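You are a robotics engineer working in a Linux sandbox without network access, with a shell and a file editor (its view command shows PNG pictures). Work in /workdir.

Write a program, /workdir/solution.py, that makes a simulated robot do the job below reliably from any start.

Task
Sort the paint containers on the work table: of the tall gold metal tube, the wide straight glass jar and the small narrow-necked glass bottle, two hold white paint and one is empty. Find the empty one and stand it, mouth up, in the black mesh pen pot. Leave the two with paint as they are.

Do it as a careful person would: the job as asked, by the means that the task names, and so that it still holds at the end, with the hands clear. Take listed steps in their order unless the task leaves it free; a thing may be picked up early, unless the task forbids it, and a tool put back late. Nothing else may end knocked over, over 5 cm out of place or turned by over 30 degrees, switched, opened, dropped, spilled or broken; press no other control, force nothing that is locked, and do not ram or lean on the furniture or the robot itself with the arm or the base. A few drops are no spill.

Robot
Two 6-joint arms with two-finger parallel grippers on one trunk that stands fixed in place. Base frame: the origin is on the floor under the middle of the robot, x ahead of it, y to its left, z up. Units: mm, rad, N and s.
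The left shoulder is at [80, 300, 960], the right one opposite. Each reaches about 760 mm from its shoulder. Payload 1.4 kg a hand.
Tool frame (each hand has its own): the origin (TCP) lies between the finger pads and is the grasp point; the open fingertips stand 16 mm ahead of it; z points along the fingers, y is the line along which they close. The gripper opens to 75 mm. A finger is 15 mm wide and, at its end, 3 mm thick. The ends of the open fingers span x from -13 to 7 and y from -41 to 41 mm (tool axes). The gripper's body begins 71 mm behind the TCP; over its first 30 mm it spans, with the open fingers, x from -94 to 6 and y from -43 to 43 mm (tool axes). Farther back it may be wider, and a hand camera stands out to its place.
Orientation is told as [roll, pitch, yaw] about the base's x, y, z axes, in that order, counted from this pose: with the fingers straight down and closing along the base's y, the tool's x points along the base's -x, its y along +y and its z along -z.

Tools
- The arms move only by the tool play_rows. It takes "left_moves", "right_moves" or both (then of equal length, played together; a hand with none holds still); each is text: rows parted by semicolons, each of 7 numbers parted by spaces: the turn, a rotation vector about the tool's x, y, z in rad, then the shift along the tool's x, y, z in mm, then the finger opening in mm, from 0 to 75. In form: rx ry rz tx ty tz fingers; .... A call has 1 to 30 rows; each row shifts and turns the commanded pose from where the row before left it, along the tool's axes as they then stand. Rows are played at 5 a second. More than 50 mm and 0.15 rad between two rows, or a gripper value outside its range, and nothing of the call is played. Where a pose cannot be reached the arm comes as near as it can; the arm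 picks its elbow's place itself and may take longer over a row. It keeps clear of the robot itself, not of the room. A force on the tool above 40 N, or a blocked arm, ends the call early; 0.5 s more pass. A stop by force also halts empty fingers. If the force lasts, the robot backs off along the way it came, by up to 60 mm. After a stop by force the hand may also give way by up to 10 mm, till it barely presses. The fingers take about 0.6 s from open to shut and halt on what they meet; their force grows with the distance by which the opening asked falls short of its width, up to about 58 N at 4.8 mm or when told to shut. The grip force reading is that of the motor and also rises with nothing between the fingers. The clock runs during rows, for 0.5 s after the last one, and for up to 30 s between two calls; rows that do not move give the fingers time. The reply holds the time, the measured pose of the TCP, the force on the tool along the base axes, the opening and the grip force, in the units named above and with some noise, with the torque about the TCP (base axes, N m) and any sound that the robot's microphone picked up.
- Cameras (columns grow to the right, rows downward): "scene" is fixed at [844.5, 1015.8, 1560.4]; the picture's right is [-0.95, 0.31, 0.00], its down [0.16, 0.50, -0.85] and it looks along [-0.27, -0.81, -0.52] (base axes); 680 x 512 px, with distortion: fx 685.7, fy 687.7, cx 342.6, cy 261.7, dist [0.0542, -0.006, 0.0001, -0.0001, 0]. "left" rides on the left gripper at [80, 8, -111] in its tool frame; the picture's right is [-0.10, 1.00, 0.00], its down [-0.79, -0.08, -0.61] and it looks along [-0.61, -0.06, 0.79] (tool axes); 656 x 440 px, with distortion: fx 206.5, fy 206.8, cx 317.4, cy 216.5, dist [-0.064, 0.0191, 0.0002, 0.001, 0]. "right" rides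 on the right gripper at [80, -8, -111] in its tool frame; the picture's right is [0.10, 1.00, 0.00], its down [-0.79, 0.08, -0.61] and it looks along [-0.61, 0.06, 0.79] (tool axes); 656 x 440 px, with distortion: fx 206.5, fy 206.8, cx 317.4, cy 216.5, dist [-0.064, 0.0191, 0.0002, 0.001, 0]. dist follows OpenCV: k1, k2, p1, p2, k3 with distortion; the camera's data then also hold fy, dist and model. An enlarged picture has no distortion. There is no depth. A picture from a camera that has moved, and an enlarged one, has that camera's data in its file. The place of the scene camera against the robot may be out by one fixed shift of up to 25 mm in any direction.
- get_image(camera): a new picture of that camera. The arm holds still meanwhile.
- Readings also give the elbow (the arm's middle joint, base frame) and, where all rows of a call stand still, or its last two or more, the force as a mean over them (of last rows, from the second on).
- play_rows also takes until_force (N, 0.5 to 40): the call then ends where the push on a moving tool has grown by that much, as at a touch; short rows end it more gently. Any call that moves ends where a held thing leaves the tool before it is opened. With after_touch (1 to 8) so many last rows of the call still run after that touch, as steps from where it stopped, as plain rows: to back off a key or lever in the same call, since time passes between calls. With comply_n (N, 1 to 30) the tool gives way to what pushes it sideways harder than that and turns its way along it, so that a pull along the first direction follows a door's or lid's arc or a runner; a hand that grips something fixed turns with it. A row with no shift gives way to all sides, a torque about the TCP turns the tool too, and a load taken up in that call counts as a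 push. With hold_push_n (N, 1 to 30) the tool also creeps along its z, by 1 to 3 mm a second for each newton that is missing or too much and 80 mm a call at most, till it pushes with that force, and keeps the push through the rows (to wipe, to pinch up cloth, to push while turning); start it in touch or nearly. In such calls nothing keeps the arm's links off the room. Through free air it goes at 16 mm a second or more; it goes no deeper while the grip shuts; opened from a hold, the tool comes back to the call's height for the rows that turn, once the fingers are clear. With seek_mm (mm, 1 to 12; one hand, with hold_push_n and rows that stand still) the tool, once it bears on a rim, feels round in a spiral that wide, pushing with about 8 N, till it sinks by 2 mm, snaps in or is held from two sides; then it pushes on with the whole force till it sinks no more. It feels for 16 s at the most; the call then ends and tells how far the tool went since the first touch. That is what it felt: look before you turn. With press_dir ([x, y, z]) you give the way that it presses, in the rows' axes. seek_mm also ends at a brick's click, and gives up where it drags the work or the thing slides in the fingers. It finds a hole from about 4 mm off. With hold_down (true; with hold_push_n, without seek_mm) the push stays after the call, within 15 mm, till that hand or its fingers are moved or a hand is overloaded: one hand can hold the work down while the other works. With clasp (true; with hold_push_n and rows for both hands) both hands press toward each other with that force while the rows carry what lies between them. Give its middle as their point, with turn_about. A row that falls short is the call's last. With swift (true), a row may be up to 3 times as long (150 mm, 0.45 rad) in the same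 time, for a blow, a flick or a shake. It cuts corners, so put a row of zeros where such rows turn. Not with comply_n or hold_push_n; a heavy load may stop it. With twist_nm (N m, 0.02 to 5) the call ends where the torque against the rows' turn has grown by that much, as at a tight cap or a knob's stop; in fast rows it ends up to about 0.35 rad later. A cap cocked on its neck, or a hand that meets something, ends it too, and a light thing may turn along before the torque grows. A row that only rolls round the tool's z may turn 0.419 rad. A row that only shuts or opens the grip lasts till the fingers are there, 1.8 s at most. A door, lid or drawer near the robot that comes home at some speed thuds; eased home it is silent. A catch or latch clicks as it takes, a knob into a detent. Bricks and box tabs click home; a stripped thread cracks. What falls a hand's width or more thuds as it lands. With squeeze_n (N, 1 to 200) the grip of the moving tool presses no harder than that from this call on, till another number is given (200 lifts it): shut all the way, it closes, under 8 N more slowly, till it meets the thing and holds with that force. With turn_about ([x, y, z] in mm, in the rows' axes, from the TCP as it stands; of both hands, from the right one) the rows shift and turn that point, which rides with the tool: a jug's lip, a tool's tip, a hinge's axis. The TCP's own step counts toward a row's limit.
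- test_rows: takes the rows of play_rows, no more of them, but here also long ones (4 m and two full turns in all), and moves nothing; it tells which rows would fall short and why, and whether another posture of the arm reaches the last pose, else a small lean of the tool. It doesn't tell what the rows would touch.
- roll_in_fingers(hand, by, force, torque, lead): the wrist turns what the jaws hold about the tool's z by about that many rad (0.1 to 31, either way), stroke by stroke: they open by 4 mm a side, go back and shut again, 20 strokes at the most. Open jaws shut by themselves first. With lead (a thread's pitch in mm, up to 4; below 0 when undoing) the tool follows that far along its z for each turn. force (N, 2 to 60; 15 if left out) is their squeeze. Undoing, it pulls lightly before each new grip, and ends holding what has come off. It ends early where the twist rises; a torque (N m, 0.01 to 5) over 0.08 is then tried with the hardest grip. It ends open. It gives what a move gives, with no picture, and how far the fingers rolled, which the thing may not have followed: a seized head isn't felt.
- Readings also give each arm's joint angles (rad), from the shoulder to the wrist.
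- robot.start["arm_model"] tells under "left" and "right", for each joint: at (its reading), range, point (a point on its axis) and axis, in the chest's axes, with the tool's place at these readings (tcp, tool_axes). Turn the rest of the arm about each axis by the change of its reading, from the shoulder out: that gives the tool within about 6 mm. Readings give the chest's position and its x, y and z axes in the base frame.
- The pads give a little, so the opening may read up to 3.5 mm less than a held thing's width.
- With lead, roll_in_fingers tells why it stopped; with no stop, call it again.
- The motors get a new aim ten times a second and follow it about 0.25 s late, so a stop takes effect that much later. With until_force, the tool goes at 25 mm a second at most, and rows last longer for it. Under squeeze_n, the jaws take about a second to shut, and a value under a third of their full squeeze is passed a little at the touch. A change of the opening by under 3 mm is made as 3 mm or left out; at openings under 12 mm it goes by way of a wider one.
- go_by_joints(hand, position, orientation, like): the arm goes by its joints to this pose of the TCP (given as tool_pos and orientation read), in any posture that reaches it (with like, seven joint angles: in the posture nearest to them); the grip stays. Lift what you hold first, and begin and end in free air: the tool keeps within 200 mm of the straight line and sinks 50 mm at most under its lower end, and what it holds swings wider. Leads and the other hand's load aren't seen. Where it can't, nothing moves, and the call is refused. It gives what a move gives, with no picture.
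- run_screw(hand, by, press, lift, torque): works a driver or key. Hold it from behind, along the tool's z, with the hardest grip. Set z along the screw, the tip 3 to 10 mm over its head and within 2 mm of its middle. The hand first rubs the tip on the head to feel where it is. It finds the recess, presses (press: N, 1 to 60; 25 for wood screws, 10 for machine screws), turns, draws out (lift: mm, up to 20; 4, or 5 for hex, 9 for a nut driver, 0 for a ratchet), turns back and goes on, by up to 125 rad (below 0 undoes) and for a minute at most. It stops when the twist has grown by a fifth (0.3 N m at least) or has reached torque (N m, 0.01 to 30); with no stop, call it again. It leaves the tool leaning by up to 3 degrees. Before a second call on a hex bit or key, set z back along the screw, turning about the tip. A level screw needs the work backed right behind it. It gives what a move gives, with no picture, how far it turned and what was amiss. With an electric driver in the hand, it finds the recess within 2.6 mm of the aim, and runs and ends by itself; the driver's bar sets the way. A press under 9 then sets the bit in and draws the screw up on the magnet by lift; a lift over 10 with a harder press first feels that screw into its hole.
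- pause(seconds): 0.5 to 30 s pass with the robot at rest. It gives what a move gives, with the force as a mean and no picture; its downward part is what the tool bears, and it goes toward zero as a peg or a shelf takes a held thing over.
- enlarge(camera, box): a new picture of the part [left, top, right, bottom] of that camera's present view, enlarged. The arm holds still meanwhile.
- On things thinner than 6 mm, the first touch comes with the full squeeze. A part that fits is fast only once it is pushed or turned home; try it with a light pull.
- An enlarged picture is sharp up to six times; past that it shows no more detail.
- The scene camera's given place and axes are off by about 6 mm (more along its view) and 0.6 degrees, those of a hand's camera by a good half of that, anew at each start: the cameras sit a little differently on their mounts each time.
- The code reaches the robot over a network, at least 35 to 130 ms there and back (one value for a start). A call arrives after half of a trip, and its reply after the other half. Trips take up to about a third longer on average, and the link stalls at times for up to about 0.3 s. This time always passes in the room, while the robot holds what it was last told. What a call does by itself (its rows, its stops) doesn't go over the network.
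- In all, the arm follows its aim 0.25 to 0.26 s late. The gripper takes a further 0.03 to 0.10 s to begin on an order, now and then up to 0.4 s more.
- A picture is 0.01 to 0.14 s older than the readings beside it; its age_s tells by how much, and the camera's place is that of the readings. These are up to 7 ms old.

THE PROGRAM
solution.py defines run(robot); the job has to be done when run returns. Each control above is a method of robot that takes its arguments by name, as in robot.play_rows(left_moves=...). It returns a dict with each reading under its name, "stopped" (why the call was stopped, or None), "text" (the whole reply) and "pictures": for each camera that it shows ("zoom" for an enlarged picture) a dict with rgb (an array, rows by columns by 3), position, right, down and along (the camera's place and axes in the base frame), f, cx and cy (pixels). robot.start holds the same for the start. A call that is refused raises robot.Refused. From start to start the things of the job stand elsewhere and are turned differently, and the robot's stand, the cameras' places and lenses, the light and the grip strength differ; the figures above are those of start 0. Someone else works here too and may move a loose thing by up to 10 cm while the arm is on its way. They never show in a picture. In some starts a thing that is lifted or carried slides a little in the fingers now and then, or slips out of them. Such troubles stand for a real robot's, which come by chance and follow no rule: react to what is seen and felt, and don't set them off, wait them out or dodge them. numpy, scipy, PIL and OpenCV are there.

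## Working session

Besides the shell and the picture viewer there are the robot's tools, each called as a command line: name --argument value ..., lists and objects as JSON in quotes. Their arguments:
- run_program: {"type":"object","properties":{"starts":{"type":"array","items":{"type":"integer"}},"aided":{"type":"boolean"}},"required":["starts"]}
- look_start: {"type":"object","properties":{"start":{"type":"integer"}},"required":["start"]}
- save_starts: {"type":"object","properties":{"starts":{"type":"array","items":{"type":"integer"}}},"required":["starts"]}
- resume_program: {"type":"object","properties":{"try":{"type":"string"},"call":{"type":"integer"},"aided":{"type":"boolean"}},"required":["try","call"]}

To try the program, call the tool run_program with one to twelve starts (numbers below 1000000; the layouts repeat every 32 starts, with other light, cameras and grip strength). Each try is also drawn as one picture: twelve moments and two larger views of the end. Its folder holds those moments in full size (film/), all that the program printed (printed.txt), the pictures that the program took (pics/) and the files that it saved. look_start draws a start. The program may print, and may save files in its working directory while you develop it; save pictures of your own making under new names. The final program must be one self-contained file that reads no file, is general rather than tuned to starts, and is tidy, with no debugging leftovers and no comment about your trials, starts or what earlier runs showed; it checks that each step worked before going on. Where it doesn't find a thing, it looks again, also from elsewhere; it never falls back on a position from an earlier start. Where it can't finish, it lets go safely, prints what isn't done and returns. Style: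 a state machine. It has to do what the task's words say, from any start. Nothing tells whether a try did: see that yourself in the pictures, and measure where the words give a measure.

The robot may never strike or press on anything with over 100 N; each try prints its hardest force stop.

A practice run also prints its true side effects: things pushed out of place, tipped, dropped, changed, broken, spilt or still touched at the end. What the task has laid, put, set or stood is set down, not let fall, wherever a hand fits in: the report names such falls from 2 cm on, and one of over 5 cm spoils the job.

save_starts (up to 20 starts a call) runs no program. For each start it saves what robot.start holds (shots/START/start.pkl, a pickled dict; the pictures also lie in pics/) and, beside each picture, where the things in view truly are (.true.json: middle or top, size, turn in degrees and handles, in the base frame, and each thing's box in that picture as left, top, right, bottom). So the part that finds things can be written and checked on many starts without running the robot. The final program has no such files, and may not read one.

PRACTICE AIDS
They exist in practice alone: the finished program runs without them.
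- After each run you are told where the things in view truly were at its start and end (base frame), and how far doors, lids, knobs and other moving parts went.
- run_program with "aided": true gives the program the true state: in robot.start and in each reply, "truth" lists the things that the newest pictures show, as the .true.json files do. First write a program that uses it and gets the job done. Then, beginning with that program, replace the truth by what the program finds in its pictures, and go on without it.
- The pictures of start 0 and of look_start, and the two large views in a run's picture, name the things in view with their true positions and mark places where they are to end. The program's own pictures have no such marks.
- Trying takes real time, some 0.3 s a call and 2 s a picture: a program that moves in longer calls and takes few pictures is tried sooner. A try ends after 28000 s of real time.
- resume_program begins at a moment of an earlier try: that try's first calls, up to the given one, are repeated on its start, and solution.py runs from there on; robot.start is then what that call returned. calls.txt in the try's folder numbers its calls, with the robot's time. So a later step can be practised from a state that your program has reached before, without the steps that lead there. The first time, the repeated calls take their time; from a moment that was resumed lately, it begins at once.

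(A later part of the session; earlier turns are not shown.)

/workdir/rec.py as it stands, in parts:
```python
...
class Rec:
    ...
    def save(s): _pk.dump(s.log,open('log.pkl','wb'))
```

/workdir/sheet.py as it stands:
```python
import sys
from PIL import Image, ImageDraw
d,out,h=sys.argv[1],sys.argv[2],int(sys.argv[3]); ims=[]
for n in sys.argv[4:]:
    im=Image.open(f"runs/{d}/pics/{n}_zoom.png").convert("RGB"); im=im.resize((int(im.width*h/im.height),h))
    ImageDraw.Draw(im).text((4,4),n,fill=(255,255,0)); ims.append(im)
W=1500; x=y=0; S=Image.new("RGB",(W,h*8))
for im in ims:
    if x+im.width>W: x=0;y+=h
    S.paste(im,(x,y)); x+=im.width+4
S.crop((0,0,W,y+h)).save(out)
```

run_program --starts '[168,171,173,175,178,181,183,186,188,190,195,261]'

```text
start 168: the program ran to its end; ended at 78 s after 80 calls; force stops 0; side effects: none; picture: runs/026_start168/film.png
truly, at the start (base frame, mm): metal tube vase middle [584.0, 277.0, 865.0], turned 139.0 degrees; pen pot middle [687.0, -50.0, 809.0], turned 11.0 degrees; bud vase middle [487.0, 12.0, 835.0], turned 0.0 degrees; small cylinder vase middle [501.0, 161.0, 837.0], turned -137.0 degrees; stapler arm middle [650.0, -201.0, 801.0], turned to -0.0 degrees (shut 0.0, open 9.0); stapler middle [650.0, -200.0, 776.0], turned -96.0 degrees; message card middle [720.0, 270.0, 760.0], its own corners [[779.0, 314.0, 760.0], [653.0, 301.0, 760.0], [661.0, 226.0, 760.0], [787.0, 239.0, 760.0]], 100% lying open; tape dispenser middle [740.0, -200.0, 796.0], turned -80.0 degrees
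truly, at the end (base frame, mm): metal tube vase middle [692.0, -48.0, 869.0], turned 143.0 degrees; pen pot middle [687.0, -50.0, 809.0], turned 11.0 degrees; bud vase middle [487.0, 12.0, 835.0], turned 0.0 degrees; small cylinder vase middle [501.0, 161.0, 837.0], turned -137.0 degrees; stapler arm middle [650.0, -201.0, 801.0], turned to -0.0 degrees (shut 0.0, open 9.0); stapler middle [650.0, -200.0, 776.0], turned -96.0 degrees; tape dispenser middle [740.0, -200.0, 796.0], turned -80.0 degrees; small spray bottle middle [880.0, -220.0, 872.0], turned -180.0 degrees; ball of twine middle [860.0, -70.0, 795.0], turned -90.0 degrees; small spray bottle trigger middle [911.0, -220.0, 940.0], turned to -0.0 degrees (shut 0.0, open 20.0)
truly, parts that move: stapler arm turns from 0 (shut) to 9 (open) degrees: -0 at the start, -0 to -0 on the way, -0 at the end; small spray bottle trigger turns from 0 (shut) to 20 (open) degrees: -0 at the start, -0 to -0 on the way, -0 at the end
Done: the empty tube stands mouth up in the pen pot.

start 171: the program ran to its end; ended at 64 s after 71 calls; force stops 0; side effects: none; picture: runs/026_start171/film.png
truly, at the start (base frame, mm): metal tube vase middle [637.0, 121.0, 865.0], turned 84.0 degrees; pen pot middle [606.0, -32.0, 809.0], turned 61.0 degrees; bud vase middle [499.0, -149.0, 835.0], turned 22.0 degrees; small cylinder vase middle [552.0, 271.0, 837.0], turned -15.0 degrees; stapler arm middle [650.0, -201.0, 801.0], turned to -0.0 degrees (shut 0.0, open 9.0); stapler middle [650.0, -200.0, 776.0], turned -96.0 degrees; message card middle [720.0, 270.0, 760.0], its own corners [[779.0, 314.0, 760.0], [653.0, 301.0, 760.0], [661.0, 226.0, 760.0], [787.0, 239.0, 760.0]], 100%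 lying open; tape dispenser middle [740.0, -200.0, 796.0], turned -80.0 degrees
truly, at the end (base frame, mm): metal tube vase middle [611.0, -33.0, 869.0], turned 40.0 degrees; pen pot middle [606.0, -32.0, 809.0], turned 61.0 degrees; bud vase middle [499.0, -149.0, 835.0], turned 22.0 degrees; small cylinder vase middle [552.0, 271.0, 837.0], turned -15.0 degrees; stapler arm middle [650.0, -201.0, 801.0], turned to -0.0 degrees (shut 0.0, open 9.0); stapler middle [650.0, -200.0, 776.0], turned -96.0 degrees; tape dispenser middle [740.0, -200.0, 796.0], turned -80.0 degrees
truly, parts that move: stapler arm turns from 0 (shut) to 9 (open) degrees: -0 at the start, -0 to -0 on the way, -0 at the end; small spray bottle trigger turns from 0 (shut) to 20 (open) degrees: -0 at the start, -0 to -0 on the way, -0 at the end
Done: the empty tube stands mouth up in the pen pot.

start 173: the program ran to its end; ended at 67 s after 71 calls; force stops 0; side effects: none; picture: runs/026_start173/film.png
truly, at the start (base frame, mm): metal tube vase middle [601.0, 56.0, 865.0], turned 92.0 degrees; pen pot middle [710.0, -10.0, 809.0], turned 79.0 degrees; bud vase middle [501.0, -180.0, 835.0], turned -129.0 degrees; small cylinder vase middle [439.0, 255.0, 837.0], turned 101.0 degrees; stapler arm middle [600.0, -301.0, 801.0], turned to -0.0 degrees (shut 0.0, open 9.0); stapler middle [600.0, -300.0, 776.0], turned -96.0 degrees; tape dispenser middle [690.0, -300.0, 796.0], turned -80.0 degrees; message card middle [670.0, 170.0, 760.0], its own corners [[729.0, 214.0, 760.0], [603.0, 201.0, 760.0], [611.0, 126.0, 760.0], [737.0, 139.0, 760.0]], 100% lying open; small spray bottle middle [830.0, -320.0, 872.0], turned -180.0 degrees; ball of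 twine middle [810.0, -170.0, 795.0], turned -90.0 degrees
truly, at the end (base frame, mm): metal tube vase middle [713.0, -14.0, 869.0], turned 90.0 degrees; pen pot middle [710.0, -10.0, 809.0], turned 79.0 degrees; bud vase middle [501.0, -180.0, 835.0], turned -129.0 degrees; small cylinder vase middle [439.0, 255.0, 837.0], turned 101.0 degrees; stapler arm middle [600.0, -301.0, 801.0], turned to -0.0 degrees (shut 0.0, open 9.0); stapler middle [600.0, -300.0, 776.0], turned -96.0 degrees; tape dispenser middle [690.0, -300.0, 796.0], turned -80.0 degrees; ball of twine middle [810.0, -170.0, 795.0], turned -90.0 degrees; message card middle [670.0, 170.0, 760.0], its own corners [[729.0, 214.0, 760.0], [603.0, 201.0, 760.0], [611.0, 126.0, 760.0], [737.0, 139.0, 760.0]], 100% lying open; small spray bottle middle [830.0, -320.0, 872.0], turned -180.0 degrees; small spray bottle trigger middle [861.0, -320.0, 940.0], turned to -0.0 degrees (shut 0.0, open 20.0)
truly, parts that move: stapler arm turns from 0 (shut) to 9 (open) degrees: -0 at the start, -0 to -0 on the way, -0 at the end; small spray bottle trigger turns from 0 (shut) to 20 (open) degrees: -0 at the start, -0 to -0 on the way, -0 at the end
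Done: the empty tube stands mouth up in the pen pot.

start 175: the program ran to its end; ended at 95 s after 111 calls; force stops 0; side effects: none; picture: runs/026_start175/film.png
truly, at the start (base frame, mm): metal tube vase middle [517.0, 98.0, 865.0], turned -144.0 degrees; pen pot middle [731.0, 96.0, 809.0], turned 126.0 degrees; bud vase middle [658.0, -103.0, 835.0], turned 89.0 degrees; small cylinder vase middle [507.0, 213.0, 837.0], turned 173.0 degrees; stapler arm middle [650.0, -251.0, 801.0], turned to -0.0 degrees (shut 0.0, open 9.0); stapler middle [650.0, -250.0, 776.0], turned -96.0 degrees; message card middle [720.0, 220.0, 760.0], its own corners [[779.0, 264.0, 760.0], [653.0, 251.0, 760.0], [661.0, 176.0, 760.0], [787.0, 189.0, 760.0]], 100% lying open; tape dispenser middle [740.0, -250.0, 796.0], turned -80.0 degrees
truly, at the end (base frame, mm): metal tube vase middle [738.0, 94.0, 869.0], turned -166.0 degrees; pen pot middle [731.0, 96.0, 809.0], turned 126.0 degrees; bud vase middle [658.0, -103.0, 835.0], turned 89.0 degrees; small cylinder vase middle [507.0, 213.0, 837.0], turned 173.0 degrees; stapler arm middle [650.0, -251.0, 801.0], turned to -0.0 degrees (shut 0.0, open 9.0); stapler middle [650.0, -250.0, 776.0], turned -96.0 degrees; tape dispenser middle [740.0, -250.0, 796.0], turned -80.0 degrees; ball of twine middle [860.0, -120.0, 795.0], turned -90.0 degrees; small spray bottle middle [880.0, -270.0, 872.0], turned -180.0 degrees; small spray bottle trigger middle [911.0, -270.0, 940.0], turned to -0.0 degrees (shut 0.0, open 20.0); message card middle [720.0, 220.0, 760.0], its own corners [[779.0, 264.0, 760.0], [653.0, 251.0, 760.0], [661.0, 176.0, 760.0], [787.0, 189.0, 760.0]], 100% lying open
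truly, parts that move: stapler arm turns from 0 (shut) to 9 (open) degrees: -0 at the start, -0 to -0 on the way, -0 at the end; small spray bottle trigger turns from 0 (shut) to 20 (open) degrees: -0 at the start, -0 to -0 on the way, -0 at the end
Done: the empty tube stands mouth up in the pen pot.

start 178: the program ran to its end; ended at 64 s after 73 calls; force stops 0; side effects: none; picture: runs/026_start178/film.png
truly, at the start (base frame, mm): metal tube vase middle [609.0, 173.0, 865.0], turned 9.0 degrees; pen pot middle [624.0, -79.0, 809.0], turned -69.0 degrees; bud vase middle [484.0, -113.0, 835.0], turned 116.0 degrees; small cylinder vase middle [506.0, 158.0, 837.0], turned 43.0 degrees; stapler arm middle [650.0, -251.0, 801.0], turned to -0.0 degrees (shut 0.0, open 9.0); stapler middle [650.0, -250.0, 776.0], turned -96.0 degrees; message card middle [720.0, 220.0, 760.0], its own corners [[779.0, 264.0, 760.0], [653.0, 251.0, 760.0], [661.0, 176.0, 760.0], [787.0, 189.0, 760.0]], 100% lying open; tape dispenser middle [740.0, -250.0, 796.0], turned -80.0 degrees
truly, at the end (base frame, mm): metal tube vase middle [634.0, -86.0, 869.0], turned 32.0 degrees; pen pot middle [625.0, -80.0, 809.0], turned -69.0 degrees; bud vase middle [484.0, -113.0, 835.0], turned 116.0 degrees; small cylinder vase middle [506.0, 158.0, 837.0], turned 43.0 degrees; stapler arm middle [650.0, -251.0, 801.0], turned to -0.0 degrees (shut 0.0, open 9.0); stapler middle [650.0, -250.0, 776.0], turned -96.0 degrees; tape dispenser middle [740.0, -250.0, 796.0], turned -80.0 degrees; small spray bottle middle [880.0, -270.0, 872.0], turned -180.0 degrees; ball of twine middle [860.0, -120.0, 795.0], turned -90.0 degrees; small spray bottle trigger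 middle [911.0, -270.0, 940.0], turned to -0.0 degrees (shut 0.0, open 20.0)
truly, parts that move: stapler arm turns from 0 (shut) to 9 (open) degrees: -0 at the start, -0 to -0 on the way, -0 at the end; small spray bottle trigger turns from 0 (shut) to 20 (open) degrees: -0 at the start, -0 to -0 on the way, -0 at the end
Done: the empty tube stands mouth up in the pen pot.

start 181: the program ran to its end; ended at 65 s after 73 calls; force stops 0; side effects: none; picture: runs/026_start181/film.png
truly, at the start (base frame, mm): metal tube vase middle [520.0, 123.0, 865.0], turned -51.0 degrees; pen pot middle [746.0, 42.0, 809.0], turned -102.0 degrees; bud vase middle [574.0, -111.0, 835.0], turned -47.0 degrees; small cylinder vase middle [629.0, 349.0, 837.0], turned -120.0 degrees; stapler arm middle [650.0, -251.0, 801.0], turned to -0.0 degrees (shut 0.0, open 9.0); stapler middle [650.0, -250.0, 776.0], turned -96.0 degrees; message card middle [720.0, 220.0, 760.0], its own corners [[779.0, 264.0, 760.0], [653.0, 251.0, 760.0], [661.0, 176.0, 760.0], [787.0, 189.0, 760.0]], 100% lying open; tape dispenser middle [740.0, -250.0, 796.0], turned -80.0 degrees
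truly, at the end (base frame, mm): metal tube vase middle [754.0, 37.0, 869.0], turned -20.0 degrees; pen pot middle [746.0, 42.0, 809.0], turned -102.0 degrees; bud vase middle [574.0, -111.0, 835.0], turned -47.0 degrees; small cylinder vase middle [629.0, 349.0, 837.0], turned -120.0 degrees; stapler arm middle [650.0, -251.0, 801.0], turned to -0.0 degrees (shut 0.0, open 9.0); stapler middle [650.0, -250.0, 776.0], turned -96.0 degrees; tape dispenser middle [740.0, -250.0, 796.0], turned -80.0 degrees; ball of twine middle [860.0, -120.0, 795.0], turned -90.0 degrees
truly, parts that move: stapler arm turns from 0 (shut) to 9 (open) degrees: -0 at the start, -0 to -0 on the way, -0 at the end; small spray bottle trigger turns from 0 (shut) to 20 (open) degrees: -0 at the start, -0 to -0 on the way, -0 at the end
Done: the empty tube stands mouth up in the pen pot.

start 183: the program ran to its end; ended at 64 s after 73 calls; force stops 0; side effects: none; picture: runs/026_start183/film.png
truly, at the start (base frame, mm): metal tube vase middle [563.0, 170.0, 865.0], turned 170.0 degrees; pen pot middle [760.0, 27.0, 809.0], turned -125.0 degrees; bud vase middle [573.0, 47.0, 835.0], turned 19.0 degrees; small cylinder vase middle [602.0, 378.0, 837.0], turned 160.0 degrees; stapler arm middle [700.0, -201.0, 801.0], turned to -0.0 degrees (shut 0.0, open 9.0); stapler middle [700.0, -200.0, 776.0], turned -96.0 degrees; message card middle [770.0, 270.0, 760.0], its own corners [[829.0, 314.0, 760.0], [703.0, 301.0, 760.0], [711.0, 226.0, 760.0], [837.0, 239.0, 760.0]], 100% lying open; tape dispenser middle [790.0, -200.0, 796.0], turned -80.0 degrees
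truly, at the end (base frame, mm): metal tube vase middle [765.0, 25.0, 869.0], turned -179.0 degrees; pen pot middle [760.0, 27.0, 809.0], turned -125.0 degrees; bud vase middle [573.0, 47.0, 835.0], turned 19.0 degrees; small cylinder vase middle [602.0, 378.0, 837.0], turned 160.0 degrees; stapler arm middle [700.0, -201.0, 801.0], turned to -0.0 degrees (shut 0.0, open 9.0); stapler middle [700.0, -200.0, 776.0], turned -96.0 degrees; tape dispenser middle [790.0, -200.0, 796.0], turned -80.0 degrees; ball of twine middle [910.0, -70.0, 795.0], turned -90.0 degrees; small spray bottle middle [930.0, -220.0, 872.0], turned -180.0 degrees; small spray bottle trigger middle [961.0, -220.0, 940.0], turned to -0.0 degrees (shut 0.0, open 20.0)
truly, parts that move: stapler arm turns from 0 (shut) to 9 (open) degrees: -0 at the start, -0 to -0 on the way, -0 at the end; small spray bottle trigger turns from 0 (shut) to 20 (open) degrees: -0 at the start, -0 to -0 on the way, -0 at the end
Done: the empty tube stands mouth up in the pen pot.

start 186: the program ran to its end; ended at 73 s after 78 calls; force stops 0; side effects: none; picture: runs/026_start186/film.png
truly, at the start (base frame, mm): metal tube vase middle [714.0, -23.0, 865.0], turned 110.0 degrees; pen pot middle [641.0, -143.0, 809.0], turned -161.0 degrees; bud vase middle [539.0, -284.0, 835.0], turned 63.0 degrees; small cylinder vase middle [593.0, 123.0, 837.0], turned 6.0 degrees; stapler arm middle [650.0, -301.0, 801.0], turned to -0.0 degrees (shut 0.0, open 9.0); stapler middle [650.0, -300.0, 776.0], turned -96.0 degrees; tape dispenser middle [740.0, -300.0, 796.0], turned -80.0 degrees; message card middle [720.0, 170.0, 760.0], its own corners [[779.0, 214.0, 760.0], [653.0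, 201.0, 760.0], [661.0, 126.0, 760.0], [787.0, 139.0, 760.0]], 100% lying open
truly, at the end (base frame, mm): metal tube vase middle [647.0, -139.0, 869.0], turned 63.0 degrees; pen pot middle [641.0, -143.0, 809.0], turned -161.0 degrees; bud vase middle [539.0, -284.0, 835.0], turned 63.0 degrees; small cylinder vase middle [593.0, 123.0, 837.0], turned 6.0 degrees; stapler arm middle [650.0, -301.0, 801.0], turned to -0.0 degrees (shut 0.0, open 9.0); message card middle [720.0, 170.0, 760.0], its own corners [[779.0, 214.0, 760.0], [653.0, 201.0, 760.0], [661.0, 126.0, 760.0], [787.0, 139.0, 760.0]], 100% lying open; stapler middle [650.0, -300.0, 776.0], turned -96.0 degrees
truly, parts that move: stapler arm turns from 0 (shut) to 9 (open) degrees: -0 at the start, -0 to -0 on the way, -0 at the end; small spray bottle trigger turns from 0 (shut) to 20 (open) degrees: -0 at the start, -0 to -0 on the way, -0 at the end
Done: the empty tube stands mouth up in the pen pot.

start 188: the program ran to its end; ended at 62 s after 71 calls; force stops 0; side effects: none; picture: runs/026_start188/film.png
truly, at the start (base frame, mm): metal tube vase middle [702.0, 125.0, 865.0], turned 82.0 degrees; pen pot middle [635.0, -34.0, 809.0], turned 67.0 degrees; bud vase middle [507.0, -165.0, 835.0], turned 143.0 degrees; small cylinder vase middle [515.0, 115.0, 837.0], turned 178.0 degrees; stapler arm middle [600.0, -251.0, 801.0], turned to -0.0 degrees (shut 0.0, open 9.0); stapler middle [600.0, -250.0, 776.0], turned -96.0 degrees; message card middle [670.0, 220.0, 760.0], its own corners [[729.0, 264.0, 760.0], [603.0, 251.0, 760.0], [611.0, 176.0, 760.0], [737.0, 189.0, 760.0]], 100% lying open; tape dispenser middle [690.0, -250.0, 796.0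], turned -80.0 degrees; small spray bottle middle [830.0, -270.0, 872.0], turned -180.0 degrees
truly, at the end (base frame, mm): metal tube vase middle [639.0, -37.0, 869.0], turned 107.0 degrees; pen pot middle [635.0, -34.0, 809.0], turned 67.0 degrees; bud vase middle [507.0, -165.0, 835.0], turned 143.0 degrees; small cylinder vase middle [515.0, 115.0, 837.0], turned 178.0 degrees; stapler arm middle [600.0, -251.0, 801.0], turned to -0.0 degrees (shut 0.0, open 9.0); stapler middle [600.0, -250.0, 776.0], turned -96.0 degrees; tape dispenser middle [690.0, -250.0, 796.0], turned -80.0 degrees; ball of twine middle [810.0, -120.0, 795.0], turned -90.0 degrees; small spray bottle middle [830.0, -270.0, 872.0], turned -180.0 degrees; message card middle [670.0, 220.0, 760.0], its own corners [[729.0, 264.0, 760.0], [603.0, 251.0, 760.0], [611.0, 176.0, 760.0], [737.0, 189.0, 760.0]], 100% lying open; small spray bottle trigger middle [861.0, -270.0, 940.0], turned to -0.0 degrees (shut 0.0, open 20.0)
truly, parts that move: stapler arm turns from 0 (shut) to 9 (open) degrees: -0 at the start, -0 to -0 on the way, -0 at the end; small spray bottle trigger turns from 0 (shut) to 20 (open) degrees: -0 at the start, -0 to -0 on the way, -0 at the end
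Done: the empty tube stands mouth up in the pen pot.

start 190: the program ran to its end; ended at 80 s after 90 calls; force stops 0; side effects: none; picture: runs/026_start190/film.png
truly, at the start (base frame, mm): metal tube vase middle [514.0, 240.0, 865.0], turned 172.0 degrees; pen pot middle [627.0, -55.0, 809.0], turned -155.0 degrees; bud vase middle [509.0, 50.0, 835.0], turned 35.0 degrees; small cylinder vase middle [541.0, 365.0, 837.0], turned 115.0 degrees; stapler arm middle [650.0, -201.0, 801.0], turned to -0.0 degrees (shut 0.0, open 9.0); stapler middle [650.0, -200.0, 776.0], turned -96.0 degrees; tape dispenser middle [740.0, -200.0, 796.0], turned -80.0 degrees; message card middle [720.0, 270.0, 760.0], its own corners [[779.0, 314.0, 760.0], [653.0, 301.0, 760.0], [661.0, 226.0, 760.0], [787.0, 239.0, 760.0]], 100% lying open
truly, at the end (base frame, mm): metal tube vase middle [636.0, -52.0, 869.0], turned 145.0 degrees; pen pot middle [627.0, -55.0, 809.0], turned -155.0 degrees; bud vase middle [509.0, 50.0, 835.0], turned 35.0 degrees; small cylinder vase middle [541.0, 365.0, 837.0], turned 115.0 degrees; stapler arm middle [650.0, -201.0, 801.0], turned to -0.0 degrees (shut 0.0, open 9.0); stapler middle [650.0, -200.0, 776.0], turned -96.0 degrees
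truly, parts that move: stapler arm turns from 0 (shut) to 9 (open) degrees: -0 at the start, -0 to -0 on the way, -0 at the end; small spray bottle trigger turns from 0 (shut) to 20 (open) degrees: -0 at the start, -0 to -0 on the way, -0 at the end
Done: the empty tube stands mouth up in the pen pot.

start 195: the program ran to its end; ended at 70 s after 78 calls; force stops 0; side effects: none; picture: runs/026_start195/film.png
truly, at the start (base frame, mm): metal tube vase middle [528.0, 123.0, 865.0], turned -85.0 degrees; pen pot middle [619.0, -17.0, 809.0], turned -4.0 degrees; bud vase middle [490.0, 21.0, 835.0], turned -55.0 degrees; small cylinder vase middle [536.0, 313.0, 837.0], turned -93.0 degrees; stapler arm middle [650.0, -201.0, 801.0], turned to -0.0 degrees (shut 0.0, open 9.0); stapler middle [650.0, -200.0, 776.0], turned -96.0 degrees; message card middle [720.0, 270.0, 760.0], its own corners [[779.0, 314.0, 760.0], [653.0, 301.0, 760.0], [661.0, 226.0, 760.0], [787.0, 239.0, 760.0]], 100% lying open; tape dispenser middle [740.0, -200.0, 796.0], turned -80.0 degrees
truly, at the end (base frame, mm): metal tube vase middle [626.0, -22.0, 869.0], turned -82.0 degrees; pen pot middle [619.0, -17.0, 809.0], turned -4.0 degrees; bud vase middle [490.0, 21.0, 835.0], turned -55.0 degrees; small cylinder vase middle [536.0, 313.0, 837.0], turned -93.0 degrees; stapler arm middle [650.0, -201.0, 801.0], turned to -0.0 degrees (shut 0.0, open 9.0); stapler middle [650.0, -200.0, 776.0], turned -96.0 degrees; tape dispenser middle [740.0, -200.0, 796.0], turned -80.0 degrees
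truly, parts that move: stapler arm turns from 0 (shut) to 9 (open) degrees: -0 at the start, -0 to -0 on the way, -0 at the end; small spray bottle trigger turns from 0 (shut) to 20 (open) degrees: -0 at the start, -0 to -0 on the way, -0 at the end
Done: the empty tube stands mouth up in the pen pot.

start 261: the program ran to its end; ended at 71 s after 79 calls; force stops 0; side effects: none; picture: runs/026_start261/film.png
truly, at the start (base frame, mm): metal tube vase middle [696.0, -5.0, 865.0], turned 80.0 degrees; pen pot middle [702.0, -103.0, 809.0], turned -80.0 degrees; bud vase middle [530.0, -44.0, 835.0], turned -166.0 degrees; small cylinder vase middle [533.0, 67.0, 837.0], turned 175.0 degrees; stapler arm middle [650.0, -251.0, 801.0], turned to -0.0 degrees (shut 0.0, open 9.0); stapler middle [650.0, -250.0, 776.0], turned -96.0 degrees; message card middle [720.0, 220.0, 760.0], its own corners [[779.0, 264.0, 760.0], [653.0, 251.0, 760.0], [661.0, 176.0, 760.0], [787.0, 189.0, 760.0]], 100% lying open; tape dispenser middle [740.0, -250.0, 796.0], turned -80.0 degrees
truly, at the end (base frame, mm): metal tube vase middle [712.0, -102.0, 869.0], turned 43.0 degrees; pen pot middle [702.0, -103.0, 809.0], turned -80.0 degrees; bud vase middle [530.0, -44.0, 835.0], turned -166.0 degrees; small cylinder vase middle [533.0, 67.0, 837.0], turned 175.0 degrees; stapler arm middle [650.0, -251.0, 801.0], turned to -0.0 degrees (shut 0.0, open 9.0); message card middle [720.0, 220.0, 760.0], its own corners [[779.0, 264.0, 760.0], [653.0, 251.0, 760.0], [661.0, 176.0, 760.0], [787.0, 189.0, 760.0]], 100% lying open; stapler middle [650.0, -250.0, 776.0], turned -96.0 degrees
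truly, parts that move: stapler arm turns from 0 (shut) to 9 (open) degrees: -0 at the start, -0 to -0 on the way, -0 at the end; small spray bottle trigger turns from 0 (shut) to 20 (open) degrees: -0 at the start, -0 to -0 on the way, -0 at the end
Done: the empty tube stands mouth up in the pen pot.
```

```bash
cd /workdir && cmp solution.py bak/final_v4.py && echo same; python - <<'EOF'
import glob,json,os
from PIL import Image, ImageDraw
runs=sorted(glob.glob('runs/026_*'))
S=Image.new('RGB',(1200,330+2*200))
for i,r in enumerate(runs):
    im=Image.open(r+'/film.png').convert('RGB').crop((987,400,1253,600)).resize((200,150))
    S.paste(im,((i%6)*200,(i//6)*165+14)); ImageDraw.Draw(S).text(((i%6)*200+3,(i//6)*165+2),r[14:],fill=(255,255,0))
    L=[l.split() for l in open(r+'/calls.txt') if l.strip() and l[0].isdigit()]
    s=''.join('m' if l[-1]=='play_rows' else '.' for l in L)
    if len(L)>84: print(r[5:],s)
r='runs/026_start175'
L=[l.split() for l in open(r+'/calls.txt') if l.strip() and l[0].isdigit()]
s=''.join('m' if l[-1]=='play_rows' else '.' for l in L)
pics=sorted(glob.glob(r+'/pics/*_zoom.png'))
import re
x=0
ks=[m.end()-3 for m in re.finditer(r'm{4,}\.\.\.',s)]
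print(ks)
for j,k in enumerate([ks[1],ks[3]]):
    n=s[:k].count('.'); x=0
    for f in pics[n-2:n+2]:
        im=Image.open(f).convert('RGB'); im=im.resize((int(im.width*200/im.height),200))
        ImageDraw.Draw(im).text((3,3),os.path.basename(f)[:3],fill=(255,255,0)); S.paste(im,(x,330+200*j)); x+=im.width+3
S.save('/tmp/last.png')
EOF
```

```text
same
026_start175 mmmm...mm...m...m...m...mm..mm..mmmmm...mmm...mmmmmm...mm...mm..m..mmmmm...m...m...m......m...m...mm...mmmmm...
026_start190 mmmm...mm...m...m...m...m...mm..m..mmmmm...m...m...m...m...m......mmm...m...mmm...mmmmm...
[4, 37, 52, 72, 108]
```

View /tmp/last.png

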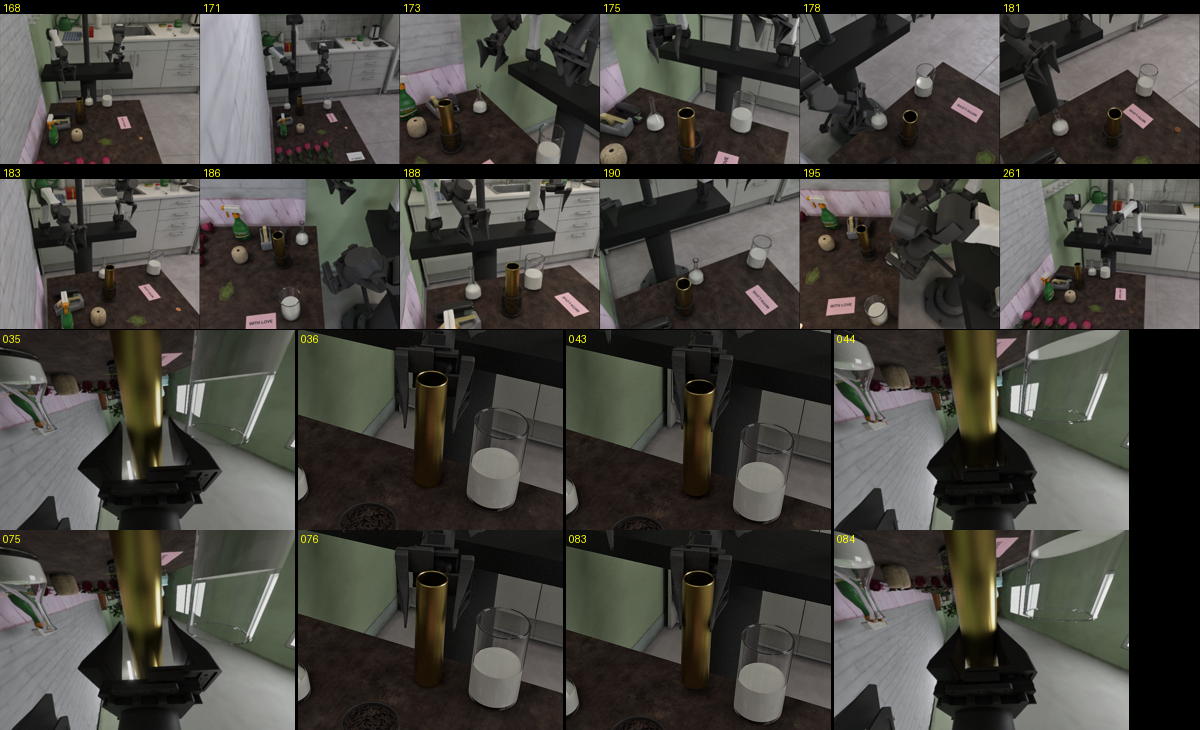

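```bash
cd /workdir && ls runs/026_start175/pics | grep -o '^0[45][0-9]' | uniq | tr '\n' ' '; python sheet.py 026_start175 /tmp/l175.png 300 036 043 $(ls runs/026_start175/pics | grep -o '^0[45][0-9]' | uniq | sed -n 4p) 083
```

```text
043 044 045 050 051 052 
```

View /tmp/l175.png

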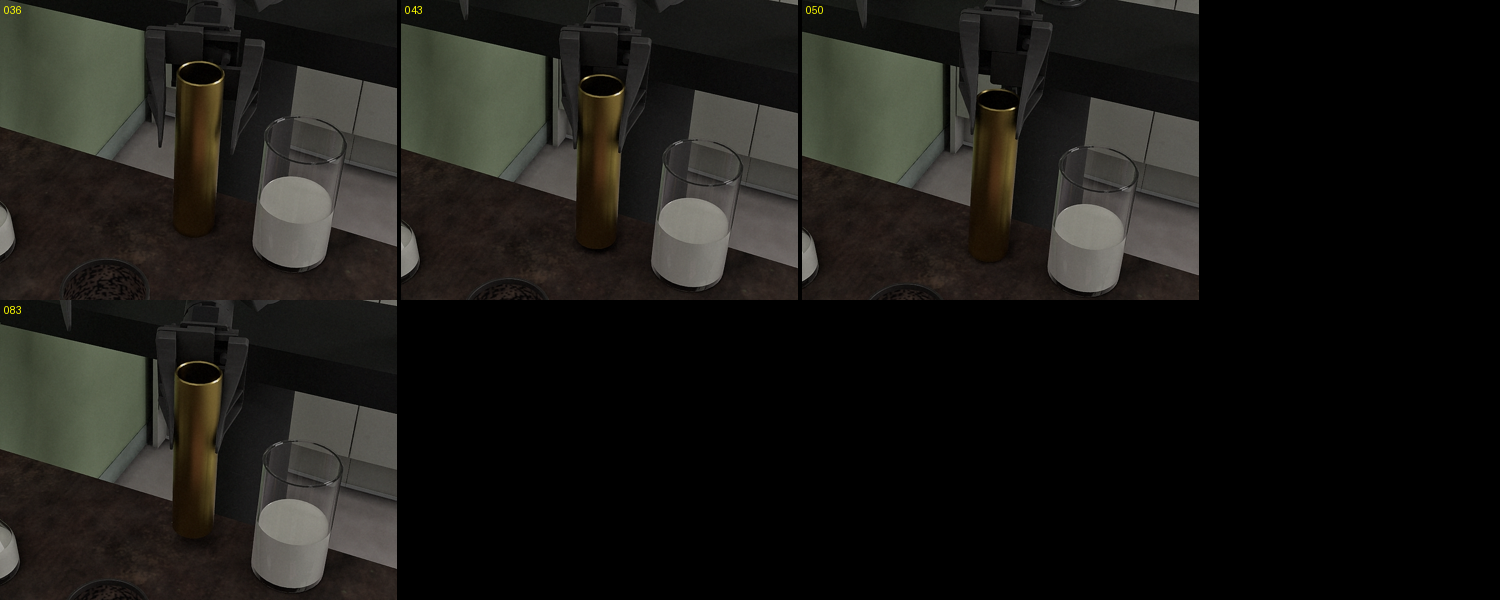

